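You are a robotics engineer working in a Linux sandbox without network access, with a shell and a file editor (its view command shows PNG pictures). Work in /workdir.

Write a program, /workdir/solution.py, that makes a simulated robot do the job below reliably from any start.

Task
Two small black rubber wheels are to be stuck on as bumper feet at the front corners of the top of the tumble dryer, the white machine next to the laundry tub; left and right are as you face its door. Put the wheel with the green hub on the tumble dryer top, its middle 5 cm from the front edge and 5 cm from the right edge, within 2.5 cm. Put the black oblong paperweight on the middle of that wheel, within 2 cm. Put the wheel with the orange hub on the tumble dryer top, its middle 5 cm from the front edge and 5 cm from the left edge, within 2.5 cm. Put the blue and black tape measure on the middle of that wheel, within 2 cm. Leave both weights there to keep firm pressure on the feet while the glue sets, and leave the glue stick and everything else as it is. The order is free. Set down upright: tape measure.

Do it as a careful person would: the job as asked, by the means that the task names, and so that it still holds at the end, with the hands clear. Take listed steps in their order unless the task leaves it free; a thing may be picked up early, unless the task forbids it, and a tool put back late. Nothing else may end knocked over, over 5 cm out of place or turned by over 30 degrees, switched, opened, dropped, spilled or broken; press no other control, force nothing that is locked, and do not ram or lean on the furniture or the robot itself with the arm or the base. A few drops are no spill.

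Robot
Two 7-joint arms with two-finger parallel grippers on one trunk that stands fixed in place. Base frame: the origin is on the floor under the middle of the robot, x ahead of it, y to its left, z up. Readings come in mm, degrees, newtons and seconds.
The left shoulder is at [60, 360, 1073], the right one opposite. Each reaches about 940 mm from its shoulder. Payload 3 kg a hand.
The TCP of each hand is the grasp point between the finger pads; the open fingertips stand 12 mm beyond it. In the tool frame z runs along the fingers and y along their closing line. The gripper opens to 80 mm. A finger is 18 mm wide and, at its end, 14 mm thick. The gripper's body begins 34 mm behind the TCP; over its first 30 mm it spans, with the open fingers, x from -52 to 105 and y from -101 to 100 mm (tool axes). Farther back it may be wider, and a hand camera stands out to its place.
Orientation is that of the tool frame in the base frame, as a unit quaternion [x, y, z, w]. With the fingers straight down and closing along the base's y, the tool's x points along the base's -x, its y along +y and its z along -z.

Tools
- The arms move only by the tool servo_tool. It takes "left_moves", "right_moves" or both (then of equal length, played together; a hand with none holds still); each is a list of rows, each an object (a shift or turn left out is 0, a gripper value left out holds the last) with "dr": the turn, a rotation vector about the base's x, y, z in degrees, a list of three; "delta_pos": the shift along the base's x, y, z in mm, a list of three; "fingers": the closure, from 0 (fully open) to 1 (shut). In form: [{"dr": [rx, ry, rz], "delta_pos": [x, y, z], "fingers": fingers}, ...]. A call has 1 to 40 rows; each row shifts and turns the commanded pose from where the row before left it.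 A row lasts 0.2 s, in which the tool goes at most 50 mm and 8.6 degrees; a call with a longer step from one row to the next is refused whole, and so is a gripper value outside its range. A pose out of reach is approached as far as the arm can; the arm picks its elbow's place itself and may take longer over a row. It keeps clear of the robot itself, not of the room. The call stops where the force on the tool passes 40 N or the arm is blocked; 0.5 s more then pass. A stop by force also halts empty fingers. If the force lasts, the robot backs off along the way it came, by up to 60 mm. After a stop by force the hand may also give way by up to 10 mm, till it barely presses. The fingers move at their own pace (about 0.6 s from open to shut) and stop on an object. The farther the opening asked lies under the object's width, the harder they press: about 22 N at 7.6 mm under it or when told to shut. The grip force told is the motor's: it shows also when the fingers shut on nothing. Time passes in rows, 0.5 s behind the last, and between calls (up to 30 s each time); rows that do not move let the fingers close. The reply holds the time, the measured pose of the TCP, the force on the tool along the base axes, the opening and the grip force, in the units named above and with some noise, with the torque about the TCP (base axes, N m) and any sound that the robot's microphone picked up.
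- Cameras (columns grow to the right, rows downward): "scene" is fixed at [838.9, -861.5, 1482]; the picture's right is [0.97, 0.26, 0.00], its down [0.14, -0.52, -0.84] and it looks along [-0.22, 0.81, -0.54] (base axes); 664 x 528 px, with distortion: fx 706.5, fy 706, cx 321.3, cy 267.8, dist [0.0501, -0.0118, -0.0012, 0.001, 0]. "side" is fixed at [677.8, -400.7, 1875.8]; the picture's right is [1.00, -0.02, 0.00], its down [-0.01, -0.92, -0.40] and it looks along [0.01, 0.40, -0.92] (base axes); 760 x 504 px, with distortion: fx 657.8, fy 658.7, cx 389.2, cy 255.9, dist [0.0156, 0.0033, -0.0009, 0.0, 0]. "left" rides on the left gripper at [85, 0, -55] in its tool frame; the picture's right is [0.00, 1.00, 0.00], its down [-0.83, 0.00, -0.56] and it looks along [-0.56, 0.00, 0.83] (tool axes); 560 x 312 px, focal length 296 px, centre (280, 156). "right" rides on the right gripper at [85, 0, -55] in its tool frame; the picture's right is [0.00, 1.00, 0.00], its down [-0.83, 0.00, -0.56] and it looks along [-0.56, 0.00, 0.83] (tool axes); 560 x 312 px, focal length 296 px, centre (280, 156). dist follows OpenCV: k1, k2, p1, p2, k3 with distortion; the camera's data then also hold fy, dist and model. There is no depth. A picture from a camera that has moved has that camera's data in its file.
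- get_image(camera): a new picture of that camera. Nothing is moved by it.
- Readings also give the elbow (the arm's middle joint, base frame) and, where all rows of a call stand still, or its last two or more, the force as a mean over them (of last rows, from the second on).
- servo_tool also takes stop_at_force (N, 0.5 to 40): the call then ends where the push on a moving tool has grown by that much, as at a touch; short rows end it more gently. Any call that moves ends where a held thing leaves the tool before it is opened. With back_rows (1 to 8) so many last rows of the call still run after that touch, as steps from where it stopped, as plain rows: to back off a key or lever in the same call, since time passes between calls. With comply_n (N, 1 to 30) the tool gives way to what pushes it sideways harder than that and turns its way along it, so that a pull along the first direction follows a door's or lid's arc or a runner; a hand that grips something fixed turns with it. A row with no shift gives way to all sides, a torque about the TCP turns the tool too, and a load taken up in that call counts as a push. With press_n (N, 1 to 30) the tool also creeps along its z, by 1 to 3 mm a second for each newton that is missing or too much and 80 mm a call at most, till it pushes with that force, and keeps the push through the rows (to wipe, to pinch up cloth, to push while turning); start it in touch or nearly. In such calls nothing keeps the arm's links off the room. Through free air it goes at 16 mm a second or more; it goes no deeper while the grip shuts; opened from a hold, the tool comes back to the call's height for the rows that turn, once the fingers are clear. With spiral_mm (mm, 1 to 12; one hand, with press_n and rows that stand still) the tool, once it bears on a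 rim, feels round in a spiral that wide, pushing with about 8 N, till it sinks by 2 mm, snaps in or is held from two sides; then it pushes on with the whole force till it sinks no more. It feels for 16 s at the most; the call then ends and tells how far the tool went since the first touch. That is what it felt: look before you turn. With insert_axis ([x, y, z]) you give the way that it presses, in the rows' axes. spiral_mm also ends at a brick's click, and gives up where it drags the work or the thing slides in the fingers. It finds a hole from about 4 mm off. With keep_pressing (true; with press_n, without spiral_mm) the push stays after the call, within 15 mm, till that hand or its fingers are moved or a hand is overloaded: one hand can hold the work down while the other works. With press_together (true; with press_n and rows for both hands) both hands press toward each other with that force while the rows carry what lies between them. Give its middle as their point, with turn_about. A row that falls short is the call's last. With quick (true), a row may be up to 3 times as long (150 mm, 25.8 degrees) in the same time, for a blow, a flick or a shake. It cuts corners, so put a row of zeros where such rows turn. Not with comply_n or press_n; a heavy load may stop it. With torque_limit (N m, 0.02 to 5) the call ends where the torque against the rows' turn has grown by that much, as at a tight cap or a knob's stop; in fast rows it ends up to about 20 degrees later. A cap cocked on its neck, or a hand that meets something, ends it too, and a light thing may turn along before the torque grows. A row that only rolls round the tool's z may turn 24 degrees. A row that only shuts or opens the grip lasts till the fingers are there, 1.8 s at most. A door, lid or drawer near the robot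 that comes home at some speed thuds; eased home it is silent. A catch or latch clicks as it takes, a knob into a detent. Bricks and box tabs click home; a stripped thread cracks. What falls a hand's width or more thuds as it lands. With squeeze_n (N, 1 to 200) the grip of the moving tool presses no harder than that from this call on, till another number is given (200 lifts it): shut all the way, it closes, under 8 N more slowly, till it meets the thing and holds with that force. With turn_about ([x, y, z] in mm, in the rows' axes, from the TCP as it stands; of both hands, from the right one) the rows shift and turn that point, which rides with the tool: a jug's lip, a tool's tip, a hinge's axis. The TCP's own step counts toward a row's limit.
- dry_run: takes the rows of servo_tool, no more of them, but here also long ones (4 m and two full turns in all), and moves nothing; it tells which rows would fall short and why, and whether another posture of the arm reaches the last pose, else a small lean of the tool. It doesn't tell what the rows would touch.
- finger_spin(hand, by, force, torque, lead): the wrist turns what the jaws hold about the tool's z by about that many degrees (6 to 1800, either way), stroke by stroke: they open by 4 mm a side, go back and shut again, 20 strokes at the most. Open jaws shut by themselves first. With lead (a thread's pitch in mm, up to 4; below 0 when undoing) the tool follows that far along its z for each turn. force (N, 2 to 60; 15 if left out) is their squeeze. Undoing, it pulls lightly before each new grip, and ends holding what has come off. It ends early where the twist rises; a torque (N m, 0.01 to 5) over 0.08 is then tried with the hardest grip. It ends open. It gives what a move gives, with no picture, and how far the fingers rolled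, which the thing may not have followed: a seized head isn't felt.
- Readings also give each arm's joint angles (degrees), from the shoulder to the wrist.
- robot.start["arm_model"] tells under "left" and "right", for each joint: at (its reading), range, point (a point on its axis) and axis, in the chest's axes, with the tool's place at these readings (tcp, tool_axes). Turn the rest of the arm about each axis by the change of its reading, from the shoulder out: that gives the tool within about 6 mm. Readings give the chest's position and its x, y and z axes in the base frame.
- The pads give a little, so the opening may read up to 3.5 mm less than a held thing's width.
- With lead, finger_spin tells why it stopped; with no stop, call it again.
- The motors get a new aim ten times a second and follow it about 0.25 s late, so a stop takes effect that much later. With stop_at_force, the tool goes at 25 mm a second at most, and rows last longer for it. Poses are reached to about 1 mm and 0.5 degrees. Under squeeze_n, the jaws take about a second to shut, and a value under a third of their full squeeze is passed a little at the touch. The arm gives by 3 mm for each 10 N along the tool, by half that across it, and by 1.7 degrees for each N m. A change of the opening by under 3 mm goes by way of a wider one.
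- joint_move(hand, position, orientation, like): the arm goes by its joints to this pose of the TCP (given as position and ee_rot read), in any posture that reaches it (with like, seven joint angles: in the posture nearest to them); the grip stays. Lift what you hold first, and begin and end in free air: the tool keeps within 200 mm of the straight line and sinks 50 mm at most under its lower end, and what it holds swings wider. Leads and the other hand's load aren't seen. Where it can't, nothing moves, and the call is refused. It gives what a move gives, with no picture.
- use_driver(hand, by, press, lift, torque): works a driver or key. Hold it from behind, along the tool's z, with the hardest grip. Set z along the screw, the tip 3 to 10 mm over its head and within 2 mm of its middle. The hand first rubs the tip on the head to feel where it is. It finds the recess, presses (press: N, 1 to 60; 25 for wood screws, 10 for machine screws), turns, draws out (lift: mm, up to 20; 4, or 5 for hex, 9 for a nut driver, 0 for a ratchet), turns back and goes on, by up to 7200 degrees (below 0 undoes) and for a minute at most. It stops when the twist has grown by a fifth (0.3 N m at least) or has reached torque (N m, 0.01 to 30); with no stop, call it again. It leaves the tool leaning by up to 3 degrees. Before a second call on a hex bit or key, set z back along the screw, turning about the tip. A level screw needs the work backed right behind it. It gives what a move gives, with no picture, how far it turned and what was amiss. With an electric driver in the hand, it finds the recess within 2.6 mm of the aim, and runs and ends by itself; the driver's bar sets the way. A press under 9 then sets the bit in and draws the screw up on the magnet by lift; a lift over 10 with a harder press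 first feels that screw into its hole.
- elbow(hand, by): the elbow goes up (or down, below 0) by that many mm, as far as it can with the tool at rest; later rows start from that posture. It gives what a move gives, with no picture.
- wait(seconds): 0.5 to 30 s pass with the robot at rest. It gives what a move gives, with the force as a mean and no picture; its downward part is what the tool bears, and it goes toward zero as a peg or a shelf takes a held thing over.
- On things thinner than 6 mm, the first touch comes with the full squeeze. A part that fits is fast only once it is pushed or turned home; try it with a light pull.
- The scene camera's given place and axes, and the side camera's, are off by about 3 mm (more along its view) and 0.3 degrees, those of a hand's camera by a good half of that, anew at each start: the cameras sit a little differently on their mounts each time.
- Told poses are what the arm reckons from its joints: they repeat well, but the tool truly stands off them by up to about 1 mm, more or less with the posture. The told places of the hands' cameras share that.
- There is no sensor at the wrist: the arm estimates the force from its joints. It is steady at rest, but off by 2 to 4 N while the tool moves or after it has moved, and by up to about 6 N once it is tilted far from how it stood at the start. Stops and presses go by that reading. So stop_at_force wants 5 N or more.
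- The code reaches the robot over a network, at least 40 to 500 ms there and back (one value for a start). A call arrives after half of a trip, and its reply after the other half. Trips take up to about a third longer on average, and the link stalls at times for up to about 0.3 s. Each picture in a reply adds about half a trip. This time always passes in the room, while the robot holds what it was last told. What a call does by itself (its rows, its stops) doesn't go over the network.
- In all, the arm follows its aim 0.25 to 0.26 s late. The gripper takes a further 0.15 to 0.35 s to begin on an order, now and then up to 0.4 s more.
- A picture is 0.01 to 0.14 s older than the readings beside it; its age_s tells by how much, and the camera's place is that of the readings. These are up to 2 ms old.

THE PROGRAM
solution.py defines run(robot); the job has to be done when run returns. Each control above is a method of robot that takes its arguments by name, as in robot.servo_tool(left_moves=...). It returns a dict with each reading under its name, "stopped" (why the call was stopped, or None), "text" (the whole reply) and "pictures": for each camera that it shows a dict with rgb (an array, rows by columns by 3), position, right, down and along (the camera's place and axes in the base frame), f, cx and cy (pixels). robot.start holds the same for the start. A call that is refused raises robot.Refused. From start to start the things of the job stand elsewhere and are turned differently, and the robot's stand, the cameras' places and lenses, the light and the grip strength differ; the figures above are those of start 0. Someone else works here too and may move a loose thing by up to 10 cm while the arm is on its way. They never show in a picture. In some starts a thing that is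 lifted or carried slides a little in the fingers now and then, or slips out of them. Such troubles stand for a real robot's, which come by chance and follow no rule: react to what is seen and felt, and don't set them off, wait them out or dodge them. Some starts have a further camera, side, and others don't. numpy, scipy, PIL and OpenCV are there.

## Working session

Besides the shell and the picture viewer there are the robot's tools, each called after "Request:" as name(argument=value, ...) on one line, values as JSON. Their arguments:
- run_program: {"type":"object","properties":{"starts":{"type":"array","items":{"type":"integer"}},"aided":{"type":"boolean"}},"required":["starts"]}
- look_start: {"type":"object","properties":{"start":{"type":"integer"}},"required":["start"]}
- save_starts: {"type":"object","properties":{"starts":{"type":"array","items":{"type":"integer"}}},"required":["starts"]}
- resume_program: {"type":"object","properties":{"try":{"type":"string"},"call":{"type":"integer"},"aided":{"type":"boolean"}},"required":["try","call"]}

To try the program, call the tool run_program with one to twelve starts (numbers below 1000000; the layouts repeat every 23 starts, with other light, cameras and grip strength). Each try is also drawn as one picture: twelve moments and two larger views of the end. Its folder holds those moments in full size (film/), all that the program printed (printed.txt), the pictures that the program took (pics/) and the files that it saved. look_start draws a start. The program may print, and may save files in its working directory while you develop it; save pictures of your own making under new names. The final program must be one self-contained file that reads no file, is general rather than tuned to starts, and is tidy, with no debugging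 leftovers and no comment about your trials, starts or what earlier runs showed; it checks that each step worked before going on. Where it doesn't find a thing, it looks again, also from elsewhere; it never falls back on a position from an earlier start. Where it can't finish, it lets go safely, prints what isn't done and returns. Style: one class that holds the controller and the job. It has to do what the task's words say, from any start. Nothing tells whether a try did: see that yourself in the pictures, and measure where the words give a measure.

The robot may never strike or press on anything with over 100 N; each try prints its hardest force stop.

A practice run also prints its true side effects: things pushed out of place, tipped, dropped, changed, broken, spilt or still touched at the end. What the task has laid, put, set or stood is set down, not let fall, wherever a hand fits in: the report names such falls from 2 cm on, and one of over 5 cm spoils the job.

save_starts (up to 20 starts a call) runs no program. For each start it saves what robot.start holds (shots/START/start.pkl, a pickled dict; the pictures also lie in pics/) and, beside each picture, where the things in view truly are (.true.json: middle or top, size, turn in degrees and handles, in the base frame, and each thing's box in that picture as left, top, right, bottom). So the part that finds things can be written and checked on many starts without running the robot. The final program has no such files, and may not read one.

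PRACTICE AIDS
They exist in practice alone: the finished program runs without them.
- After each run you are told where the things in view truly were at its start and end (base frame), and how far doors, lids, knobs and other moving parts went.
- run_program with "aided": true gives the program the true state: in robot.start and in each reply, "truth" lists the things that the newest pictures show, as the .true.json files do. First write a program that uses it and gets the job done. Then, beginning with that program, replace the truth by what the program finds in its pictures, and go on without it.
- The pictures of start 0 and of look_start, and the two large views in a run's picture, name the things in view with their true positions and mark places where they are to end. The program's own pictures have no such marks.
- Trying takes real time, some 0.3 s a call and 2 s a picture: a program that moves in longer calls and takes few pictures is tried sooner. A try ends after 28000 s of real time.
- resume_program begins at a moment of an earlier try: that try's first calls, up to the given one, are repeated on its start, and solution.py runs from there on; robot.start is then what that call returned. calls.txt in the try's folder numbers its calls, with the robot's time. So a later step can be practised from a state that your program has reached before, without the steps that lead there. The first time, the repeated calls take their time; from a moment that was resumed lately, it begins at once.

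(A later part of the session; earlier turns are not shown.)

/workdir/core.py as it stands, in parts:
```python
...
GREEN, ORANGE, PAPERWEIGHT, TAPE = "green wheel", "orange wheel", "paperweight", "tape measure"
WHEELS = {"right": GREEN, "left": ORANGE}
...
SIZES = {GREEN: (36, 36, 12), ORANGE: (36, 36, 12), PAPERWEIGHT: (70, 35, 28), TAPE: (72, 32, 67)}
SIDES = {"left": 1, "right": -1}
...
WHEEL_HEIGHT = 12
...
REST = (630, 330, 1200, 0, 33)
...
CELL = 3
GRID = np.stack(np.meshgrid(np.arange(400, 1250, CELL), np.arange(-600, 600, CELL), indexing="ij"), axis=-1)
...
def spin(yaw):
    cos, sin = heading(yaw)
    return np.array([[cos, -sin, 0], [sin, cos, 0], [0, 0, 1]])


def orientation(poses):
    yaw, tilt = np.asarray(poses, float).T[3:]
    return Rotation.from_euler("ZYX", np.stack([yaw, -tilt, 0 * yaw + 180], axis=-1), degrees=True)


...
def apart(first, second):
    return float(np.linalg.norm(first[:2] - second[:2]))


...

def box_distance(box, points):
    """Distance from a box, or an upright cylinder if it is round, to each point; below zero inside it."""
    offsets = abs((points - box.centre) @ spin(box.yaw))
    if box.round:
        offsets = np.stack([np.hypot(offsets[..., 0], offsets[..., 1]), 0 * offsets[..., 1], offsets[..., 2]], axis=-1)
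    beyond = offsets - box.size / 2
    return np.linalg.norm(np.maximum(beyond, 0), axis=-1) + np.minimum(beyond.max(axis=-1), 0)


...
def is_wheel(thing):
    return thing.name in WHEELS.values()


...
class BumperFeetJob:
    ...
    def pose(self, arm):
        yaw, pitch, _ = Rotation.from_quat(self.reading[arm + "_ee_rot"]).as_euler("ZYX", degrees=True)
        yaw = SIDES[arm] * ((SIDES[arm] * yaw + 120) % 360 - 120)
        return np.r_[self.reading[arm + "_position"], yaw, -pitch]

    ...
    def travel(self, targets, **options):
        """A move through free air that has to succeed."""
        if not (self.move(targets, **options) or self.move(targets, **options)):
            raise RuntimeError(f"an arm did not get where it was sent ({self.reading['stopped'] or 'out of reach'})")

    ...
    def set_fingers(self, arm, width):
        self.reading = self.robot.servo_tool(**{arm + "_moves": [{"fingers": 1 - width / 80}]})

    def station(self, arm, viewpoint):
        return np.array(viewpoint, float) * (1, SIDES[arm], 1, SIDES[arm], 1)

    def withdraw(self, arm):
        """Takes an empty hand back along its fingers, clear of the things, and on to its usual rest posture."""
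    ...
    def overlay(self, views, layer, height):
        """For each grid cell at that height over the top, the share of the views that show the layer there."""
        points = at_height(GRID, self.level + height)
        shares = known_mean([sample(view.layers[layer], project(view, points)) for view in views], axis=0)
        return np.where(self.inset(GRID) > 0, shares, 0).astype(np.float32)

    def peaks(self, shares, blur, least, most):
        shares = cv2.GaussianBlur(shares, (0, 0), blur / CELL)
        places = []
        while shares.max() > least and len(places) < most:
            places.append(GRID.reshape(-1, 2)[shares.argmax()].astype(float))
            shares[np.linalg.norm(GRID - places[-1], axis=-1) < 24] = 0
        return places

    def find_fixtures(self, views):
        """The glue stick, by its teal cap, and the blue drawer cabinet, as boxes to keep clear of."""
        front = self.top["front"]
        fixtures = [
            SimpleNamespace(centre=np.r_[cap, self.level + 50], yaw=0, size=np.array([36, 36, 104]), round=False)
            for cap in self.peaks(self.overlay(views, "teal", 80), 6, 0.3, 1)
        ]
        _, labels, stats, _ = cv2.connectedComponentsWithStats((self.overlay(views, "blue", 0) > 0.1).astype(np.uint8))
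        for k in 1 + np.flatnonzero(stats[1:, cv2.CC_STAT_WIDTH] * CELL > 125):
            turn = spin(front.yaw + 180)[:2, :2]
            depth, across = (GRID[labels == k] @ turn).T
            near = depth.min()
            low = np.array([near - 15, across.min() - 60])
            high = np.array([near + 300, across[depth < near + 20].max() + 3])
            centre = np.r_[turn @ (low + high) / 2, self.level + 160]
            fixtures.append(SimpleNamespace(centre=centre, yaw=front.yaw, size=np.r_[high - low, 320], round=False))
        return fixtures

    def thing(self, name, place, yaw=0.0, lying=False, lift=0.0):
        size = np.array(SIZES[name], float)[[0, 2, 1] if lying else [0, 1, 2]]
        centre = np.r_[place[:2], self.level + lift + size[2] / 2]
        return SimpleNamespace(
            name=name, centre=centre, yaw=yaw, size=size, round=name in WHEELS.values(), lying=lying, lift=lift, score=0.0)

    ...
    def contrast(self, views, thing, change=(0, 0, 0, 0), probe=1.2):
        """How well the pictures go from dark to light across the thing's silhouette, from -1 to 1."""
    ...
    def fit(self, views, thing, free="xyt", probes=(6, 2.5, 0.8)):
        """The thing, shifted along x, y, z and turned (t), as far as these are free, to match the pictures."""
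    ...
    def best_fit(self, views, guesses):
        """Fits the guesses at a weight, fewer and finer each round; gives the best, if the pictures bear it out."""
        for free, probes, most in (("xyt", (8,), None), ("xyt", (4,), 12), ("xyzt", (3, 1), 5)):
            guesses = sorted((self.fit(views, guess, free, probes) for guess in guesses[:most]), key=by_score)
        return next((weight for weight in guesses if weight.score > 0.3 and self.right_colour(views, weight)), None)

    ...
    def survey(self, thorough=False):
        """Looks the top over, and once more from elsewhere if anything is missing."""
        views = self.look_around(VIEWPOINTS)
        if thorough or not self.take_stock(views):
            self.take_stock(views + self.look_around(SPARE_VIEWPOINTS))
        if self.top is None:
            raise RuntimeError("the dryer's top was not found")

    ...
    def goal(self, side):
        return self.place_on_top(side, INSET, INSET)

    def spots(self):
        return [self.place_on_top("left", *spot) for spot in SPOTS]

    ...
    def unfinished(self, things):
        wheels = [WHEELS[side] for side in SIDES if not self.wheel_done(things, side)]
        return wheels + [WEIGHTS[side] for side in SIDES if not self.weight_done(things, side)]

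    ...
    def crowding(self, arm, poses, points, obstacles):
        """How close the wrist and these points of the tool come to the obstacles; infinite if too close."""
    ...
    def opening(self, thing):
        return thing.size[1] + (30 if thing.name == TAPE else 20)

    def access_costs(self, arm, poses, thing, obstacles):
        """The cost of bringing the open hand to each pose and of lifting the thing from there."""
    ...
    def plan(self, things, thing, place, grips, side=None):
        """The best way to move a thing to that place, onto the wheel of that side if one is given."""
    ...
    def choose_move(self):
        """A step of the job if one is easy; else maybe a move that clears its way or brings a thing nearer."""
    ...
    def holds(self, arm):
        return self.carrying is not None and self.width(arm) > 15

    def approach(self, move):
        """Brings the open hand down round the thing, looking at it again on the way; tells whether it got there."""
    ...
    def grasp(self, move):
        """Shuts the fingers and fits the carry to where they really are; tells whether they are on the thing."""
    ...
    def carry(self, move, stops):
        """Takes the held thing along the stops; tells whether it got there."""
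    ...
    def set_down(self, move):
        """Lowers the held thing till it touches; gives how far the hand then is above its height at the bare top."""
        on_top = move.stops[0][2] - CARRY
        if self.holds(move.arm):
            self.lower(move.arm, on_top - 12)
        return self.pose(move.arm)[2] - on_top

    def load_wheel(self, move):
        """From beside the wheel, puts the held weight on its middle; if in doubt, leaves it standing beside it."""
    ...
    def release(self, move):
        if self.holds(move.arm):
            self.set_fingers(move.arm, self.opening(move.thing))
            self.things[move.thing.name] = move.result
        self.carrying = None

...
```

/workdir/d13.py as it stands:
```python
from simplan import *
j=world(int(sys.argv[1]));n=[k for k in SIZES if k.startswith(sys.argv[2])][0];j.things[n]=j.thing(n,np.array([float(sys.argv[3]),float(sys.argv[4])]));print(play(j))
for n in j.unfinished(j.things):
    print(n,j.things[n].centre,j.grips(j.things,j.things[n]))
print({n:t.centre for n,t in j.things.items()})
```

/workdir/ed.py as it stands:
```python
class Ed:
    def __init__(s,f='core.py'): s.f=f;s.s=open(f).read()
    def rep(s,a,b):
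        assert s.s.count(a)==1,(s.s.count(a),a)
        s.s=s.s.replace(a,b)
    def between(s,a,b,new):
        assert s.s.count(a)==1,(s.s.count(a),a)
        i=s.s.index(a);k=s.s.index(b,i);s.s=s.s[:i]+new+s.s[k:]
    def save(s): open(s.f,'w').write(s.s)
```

```bash
cd /workdir && cat simplan.py
```

```text
from off import *
def world(s):
    d=tr(s);j=BumperFeetJob(Fake());c=np.array(d['tumble dryer top']['top']);j.level=850.
    E=lambda p,y:SimpleNamespace(point=np.array(p,float),yaw=y,out=heading(y))
    j.top={'front':E((c[0]-283,c[1]),180),'left':E((c[0],c[1]+300),90),'right':E((c[0],c[1]-300),270)}
    j.things={n:j.thing(n,np.array(d[n]['centre'],float),0.) for n in SIZES}
    j.fixtures=[SimpleNamespace(centre=np.array([c[0]+97+157,c[1]-135-120,1010]),yaw=0,size=np.array([315,240,320.]))]
    g=d.get('glue stick',{'centre':[c[0]+110,c[1]]})['centre']
    j.fixtures.append(SimpleNamespace(centre=np.array([g[0],g[1],900]),yaw=0,size=np.array([36,36,104.])))
    return j
def play(j,verbose=True):
    n=0
    for _ in range(12):
        t=time.time();m=j.choose_move()
        if not m: break
        n+=1
        if verbose: print('   %-7s %-5s cost %4.1f'%(m.thing.name[:6],m.arm,m.cost),np.round(m.grip[[0,1,3,4]]).astype(int),'back %d'%apart(m.grip,m.thing.centre),'->',' '.join(str(np.round(p[[0,1,3]]).astype(int)) for p in m.stops[1:]),'t %.1f'%(time.time()-t))
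        j.things[m.thing.name]=m.result
    return n,j.unfinished(j.things)
if __name__=='__main__':
    for s in map(int,sys.argv[1:]) if sys.argv[1:] else range(23):
        print(s);print('   ',play(world(s)))
```

```bash
cd /workdir && cp core_v2.py core.py && cat > e20.py <<'EOF'
from ed import Ed
e=Ed()
e.rep('''def box_distance(box, points):
    beyond = abs((points - box.centre) @ spin(box.yaw)) - box.size / 2
    return''','''def box_distance(box, points):
    """How far each point is from a box, or from the upright cylinder in it for a wheel; below zero inside."""
    offsets = abs((points - box.centre) @ spin(box.yaw))
    if is_wheel(box):
        offsets[..., 0], offsets[..., 1] = np.linalg.norm(offsets[..., :2], axis=-1), 0
    beyond = offsets - box.size / 2
    return''')
e.between('''        front = self.top["front"]
        caps = self.peaks(''','''    def thing(self, name''','''        yaw = self.top["front"].yaw
        fixtures = [
            SimpleNamespace(name="glue stick", centre=np.r_[cap, self.level + 50], yaw=yaw, size=np.r_[36, 36, 104])
            for cap in self.peaks(self.overlay(views, "teal", 80), 6, 0.3, 1)
        ]
        _, labels, stats, _ = cv2.connectedComponentsWithStats((self.overlay(views, "blue", 0) > 0.1).astype(np.uint8))
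        for k in 1 + np.flatnonzero(stats[1:, cv2.CC_STAT_WIDTH] * CELL > 125):
            turn = spin(yaw + 180)[:2, :2]
            depth, across = (GRID[labels == k] @ turn).T
            near = depth.min()
            low, high = np.r_[near - 15, across.min() - 60], np.r_[near + 300, across[depth < near + 20].max() + 3]
            centre = np.r_[turn @ (low + high) / 2, self.level + 160]
            fixtures.append(SimpleNamespace(name="cabinet", centre=centre, yaw=yaw, size=np.r_[high - low, 320]))
        return fixtures

''')
e.save()
e=Ed('simplan.py')
e.rep("j.fixtures=[SimpleNamespace(centre","j.fixtures=[SimpleNamespace(name='c',centre")
e.rep("append(SimpleNamespace(centre","append(SimpleNamespace(name='g',centre")
e.save()
EOF
python e20.py && export OMP_NUM_THREADS=1 && (python d13.py 15 orange 866 -45; python d13.py 6 orange 908 3) 2>&1 | cut -c1-400
```

```text
   green   right cost 29.7 [865 -98 -40  30] back 0 -> [ 750 -120  -36] [ 720 -290  -30] t 18.7
   paperw  right cost  1.8 [ 808 -218    0    5] back 0 -> [ 720 -210    0] [ 720 -290    0] t 0.8
   tape m  left  cost 12.6 [780 106   0  10] back 0 -> [830 180   0] t 11.1
   orange  right cost  7.4 [866 -45  20  35] back 0 -> [830 -40  21] [720 210  30] t 0.4
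   tape m  left  cost  2.8 [830 180   0  10] back 0 -> [720 130 -10] [720 210 -10] t 0.2
(5, [])
{'green wheel': array([ 720., -290.,  856.]), 'orange wheel': array([720., 210., 856.]), 'paperweight': array([ 720., -290.,  876.]), 'tape measure': array([720. , 210. , 895.5])}
   green   right cost  6.7 [861 -93  10  25] back 0 -> [ 780 -150   -8] [ 670 -290  -40] t 0.4
   paperw  right cost  2.3 [ 819 -242    0    5] back 0 -> [ 670 -210    0] [ 670 -290    0] t 0.3
   tape m  left  cost 106.9 [865 101   0  30] back 0 -> [860  70 -10] t 1.4
(3, ['orange wheel', 'tape measure'])
orange wheel [908.   3. 856.] []
tape measure [860.   70.  883.5] [namespace(cost=np.float64(3.099239847384046), arm='left', pose=array([860.        ,  70.        , 894.54700538, -10.        ,
        30.        ])), namespace(cost=np.float64(3.2622809207379735), arm='left', pose=array([860.        ,  70.        , 894.03377919, -10.        ,
        25.        ])), namespace(cost=np.float64(3.6362591621371285), arm='left', pose=array([860.        ,  70.        , 895.20774589, -10.        ,
        35.        ])), namespace(cost=np.float64(4.417672321707346), arm='left', pose=array([860.        ,  70.        , 893.64177772, -10.        ,
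        20.        ])), namespace(cost=np.float64(15.630266474546787), arm='right', pose=array([844.24307595,  72.77837084, 898.55723827, -10.        ,
        50.        ])), namespace(cost=np.float64(17.346269277495377), arm='right', pose=array([837.34942168,  73.99390809, 898.55723827, -10.        ,
        50.        ])), namespace(cost=np.float64(17.369392095287072), arm='right', pose=array([837.34942168,  73.99390809, 897.14213562, -10.        ,
        45.        ])), namespace(cost=np.float64(18.574389780423278), arm='right', pose=array([832.42538292,  74.86214897, 898.55723827, -10.        ,
        50.        ]))]
{'green wheel': array([ 670., -290.,  856.]), 'orange wheel': array([908.,   3., 856.]), 'paperweight': array([ 670., -290.,  876.]), 'tape measure': array([860. ,  70. , 883.5])}
```

```bash
cd /workdir && cat > e21.py <<'EOF'
from ed import Ed
e=Ed()
e.rep('''            self.reading = self.robot.joint_move(
                hand=arm, position=rest[:3].tolist(), orientation=orientation(rest).as_quat().tolist(), like=self.postures[arm])
''','''            position, turn = rest[:3].tolist(), orientation(rest).as_quat().tolist()
            self.reading = self.robot.joint_move(hand=arm, position=position, orientation=turn, like=self.postures[arm])
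''')
e.rep('''        return SimpleNamespace(**{**vars(thing), "centre": thing.centre + change[:3], "yaw": thing.yaw + change[3], "score": -best.fun})
''','''        fitted = {"centre": thing.centre + change[:3], "yaw": thing.yaw + change[3], "score": -best.fun}
        return SimpleNamespace(**{**vars(thing), **fitted})
''')
e.rep('''        found = self.best_fit(views, expected + [self.thing(name, seed, yaw) for seed in seeds for yaw in range(0, 180, 30)])
        if name == TAPE and (not found or found.score < 0.42):
            lying = self.best_fit(views, [self.thing(name, seed, yaw, True) for seed in seeds for yaw in range(0, 360, 45)])
''','''        guesses = [self.thing(name, seed, yaw) for seed in seeds for yaw in range(0, 180, 30)]
        found = self.best_fit(views, expected + guesses)
        if name == TAPE and (not found or found.score < 0.42):
            guesses = [self.thing(name, seed, yaw, lying=True) for seed in seeds for yaw in range(0, 360, 45)]
            lying = self.best_fit(views, guesses)
''')
e.rep('''            self.things[weight.name] = self.fit(views, self.thing(weight.name, weight.centre, weight.yaw, weight.lying, lift))
''','''            resting = self.thing(weight.name, weight.centre, weight.yaw, weight.lying, lift)
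            self.things[weight.name] = self.fit(views, resting)
''')
e.rep('''        return max(places, key=lambda place: self.contrast(views, self.thing(move.thing.name, place, pose[3], lift=WHEEL_HEIGHT)))
''','''        guesses = [self.thing(move.thing.name, place, pose[3], lift=WHEEL_HEIGHT) for place in places]
        return places[np.argmax([self.contrast(views, guess) for guess in guesses])]
''')
e.rep('''            costs[usable] += np.max([self.crowding(arm, stage[usable], points, obstacles) for stage in [*stages, on_the_way]], axis=0)
''','''            crowdings = [self.crowding(arm, stage[usable], points, obstacles) for stage in [*stages, on_the_way]]
            costs[usable] += np.max(crowdings, axis=0)
''')
e.rep('''        """The TCP's height over a thing's foot: fingertips just off the top, the hand's body clear of it and the thing."""
''','''        """The TCP's height over a thing's foot: fingertips just off the top, the hand clear of top and thing."""
''')
e.rep('''        costs = np.max([self.access_costs(arm, end, thing, obstacles) + self.crowding(arm, end, load, obstacles) for end in ends], axis=0)
''','''        costs = np.max([
            self.access_costs(arm, end, thing, obstacles) + self.crowding(arm, end, load, obstacles) for end in ends
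        ], axis=0)
''')
e.rep('''                moves = [self.plan(things, thing, spot, grips) for spot in self.spots() if apart(spot, thing.centre) > 15]
''','''                spots = [spot for spot in self.spots() if apart(spot, thing.centre) > 15]
                moves = [self.plan(things, thing, spot, grips) for spot in spots]
''')
e.between('''    def transfer(self, move):''','''def run(robot):''','''    def release(self, move):
        """Opens the fingers, if they still hold the thing, and takes the hand away."""
        if self.holds(move.arm):
            self.set_fingers(move.arm, self.opening(move.thing))
            self.things[move.thing.name] = move.result
        self.carrying = None
        self.withdraw(move.arm)

    def transfer(self, move):
        """Makes the move as far as it goes; whatever happens, the hand ends empty and at rest."""
        try:
            if self.approach(move) and self.grasp(move):
                if self.carry(move, move.stops[:-1] if move.side else move.stops) and move.side:
                    self.load_wheel(move)
                else:
                    self.set_down(move)
        except self.robot.Refused as refusal:
            print(f"Moving the {move.thing.name} was broken off: {refusal}")
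            self.set_down(move)
        self.release(move)

    def work(self):
        """Looks, makes the best move and looks again, till the job is seen to be done or no move is left."""
        self.travel({arm: self.station(arm, (*REST[:4], 0)) for arm in SIDES})
        self.survey()
        self.postures = {arm: list(self.reading[arm + "_joint angles"]) for arm in SIDES}
        for _ in range(MOST_MOVES):
            move = self.choose_move()
            if not move and self.unfinished(self.things):
                self.survey(thorough=True)
                move = self.choose_move()
            if not move:
                break
            self.transfer(move)
            self.survey()

    def run(self):
        try:
            self.work()
        except (RuntimeError, self.robot.Refused) as trouble:
            print(f"Stopped: {trouble}")
        missing = self.unfinished(self.things) if self.top else list(SIZES)
        print("Not in place: " + ", ".join(missing) if missing else "Both feet are in place and weighted.")


''')
e.rep('''TOUCH = 7  # force in N that counts as contact
''','''TOUCH = 7  # force in N that counts as contact
TOLERANCE = 12  # how far a thing may be seen off its place and count as done
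MOST_MOVES = 24
''')
e.rep("self.goal(side)) < 12","self.goal(side)) < TOLERANCE")
e.rep("things[WHEELS[side]].centre) < 12","things[WHEELS[side]].centre) < TOLERANCE")
e.save()
EOF
python e21.py && awk 'length>120{print FILENAME": "FNR": "length}' core.py; export OMP_NUM_THREADS=1; time python simplan.py 2>&1 | grep -E '^[0-9]|\(' | paste - - | cut -c1-100; cat dev_tail.py
```

```text
0	    (4, [])
1	    (4, [])
2	    (4, [])
3	    (4, [])
4	    (5, [])
5	    (4, [])
6	    (4, [])
7	    (5, [])
8	    (4, [])
9	    (4, [])
10	    (4, [])
11	    (4, [])
12	    (4, [])
13	    (4, [])
14	    (4, [])
15	    (5, [])
16	    (4, [])
17	    (4, [])
18	    (5, [])
19	    (4, [])
20	    (4, [])
21	    (5, [])
22	    (5, [])


# ---- development wrapper
import pickle, time as _time, traceback
class Proxy:
    def __init__(s, robot):
        s.r = robot; s.start = robot.start; s.Refused = robot.Refused; s.log = []; s.tag = ''; s.truth = robot.start.get('truth'); s.last = robot.start
    def __getattr__(s, name):
        def call(**k):
            rep = getattr(s.r, name)(**k)
            if name != 'get_image': s.last = rep
            e = {**{a: b for a, b in s.last.items() if a not in ('pictures', 'arm_model', 'truth')}, **rep}
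            if name == 'get_image':
                e['pictures'] = {c: {**p, 'rgb': cv2.imencode('.png', p['rgb'])[1]} for c, p in rep['pictures'].items()}
            s.truth = rep.get('truth', s.truth)
            s.log.append((s.tag, name, {a: b for a, b in k.items() if 'moves' not in a}, e))
            return rep
        return call
class Dev(BumperFeetJob):
    EXTRA = False
    def note(s, *a):
        s.out.write(f'[{len(s.robot.log)} {s.reading["time"]:.0f}s] ' + ' '.join(str(x) for x in a) + '\n'); s.out.flush()
    def survey(s, **k):
        s.robot.tag = 'survey'; super().survey(**k)
        s.note('survey level %.1f' % s.level, ' '.join('%s%s y%d %s%s s%.2f' % (n[:2], np.round(t.centre[:2]).astype(int), t.yaw % 180, 'L' * t.lying, '^' * bool(t.lift), t.score) for n, t in s.things.items()))
    def transfer(s, m):
        s.note('MOVE', m.thing.name, m.arm, 'cost %.1f' % m.cost, np.round(m.grip).astype(int), '->', [list(np.round(p[[0, 1, 3]]).astype(int).tolist()) for p in m.stops[1:]])
        s.robot.tag = 'pick ' + m.thing.name; super().transfer(m)
    def recheck(s, arm, thing):
        r = super().recheck(arm, thing)
        s.note('  recheck', thing.name, None if not r else (np.round(r.centre - thing.centre, 1), round(float(r.yaw - thing.yaw), 1), round(float(r.score), 2))); return r
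    def snap(s, arm, tag):
        if s.EXTRA:
            t = s.robot.tag; s.robot.tag = tag; s.robot.get_image(camera=arm); s.robot.tag = t
    def grasp(s, m):
        r = super().grasp(m)
        s.note('  gripped', s.width(m.arm), np.round(s.pose(m.arm), 1), 'q', np.round(s.reading[m.arm + '_joint angles']).astype(int))
        s.robot.tag = 'carry ' + m.thing.name
        return r
    def move(s, targets, *a, **k):
        r = super().move(targets, *a, **k)
        if not r and k.get('step') != 2: s.note('  move failed', s.robot.tag, s.reading['stopped'], {x: np.round(s.pose(x) - t, 1) for x, t in targets.items()}, [s.reading[x + '_joint angles'] for x in targets])
        return r
    def set_down(s, m):
        r = super().set_down(m); arm = m.arm
        s.note('  touched h %.1f' % r, np.round(s.pose(arm), 1), s.reading[arm + '_contact_force'], s.width(arm), 'q', np.round(s.reading[arm + '_joint angles']).astype(int)); s.robot.tag = 'down ' + m.thing.name
        return r
    def held_centre(s, m):
        r = super().held_centre(m); s.note('  held at', np.round((r - s.pose(m.arm)[:2]) @ heading(s.pose(m.arm)[3]), 1)); return r
    def withdraw(s, arm):
        s.robot.tag = 'withdraw'; super().withdraw(arm)
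def run(robot):
    np.set_printoptions(suppress=True); p = Proxy(robot); j = Dev(p); j.out = open('dev.txt', 'w')
    globals()['print'] = lambda *a: (j.note('PRINT', *a), __builtins__['print'](*a) if isinstance(__builtins__, dict) else __builtins__.print(*a))
    try: j.run()
    except Exception: j.note(traceback.format_exc()); raise
    finally: pickle.dump(p.log, open('log.pkl', 'wb'))
real	2m13.516s
user	2m3.711s
sys	0m9.782s
```

```bash
cd /workdir && cp core.py solution.py && python -c "import ast;ast.parse(open('solution.py').read())"
```

```text
(no output)
```

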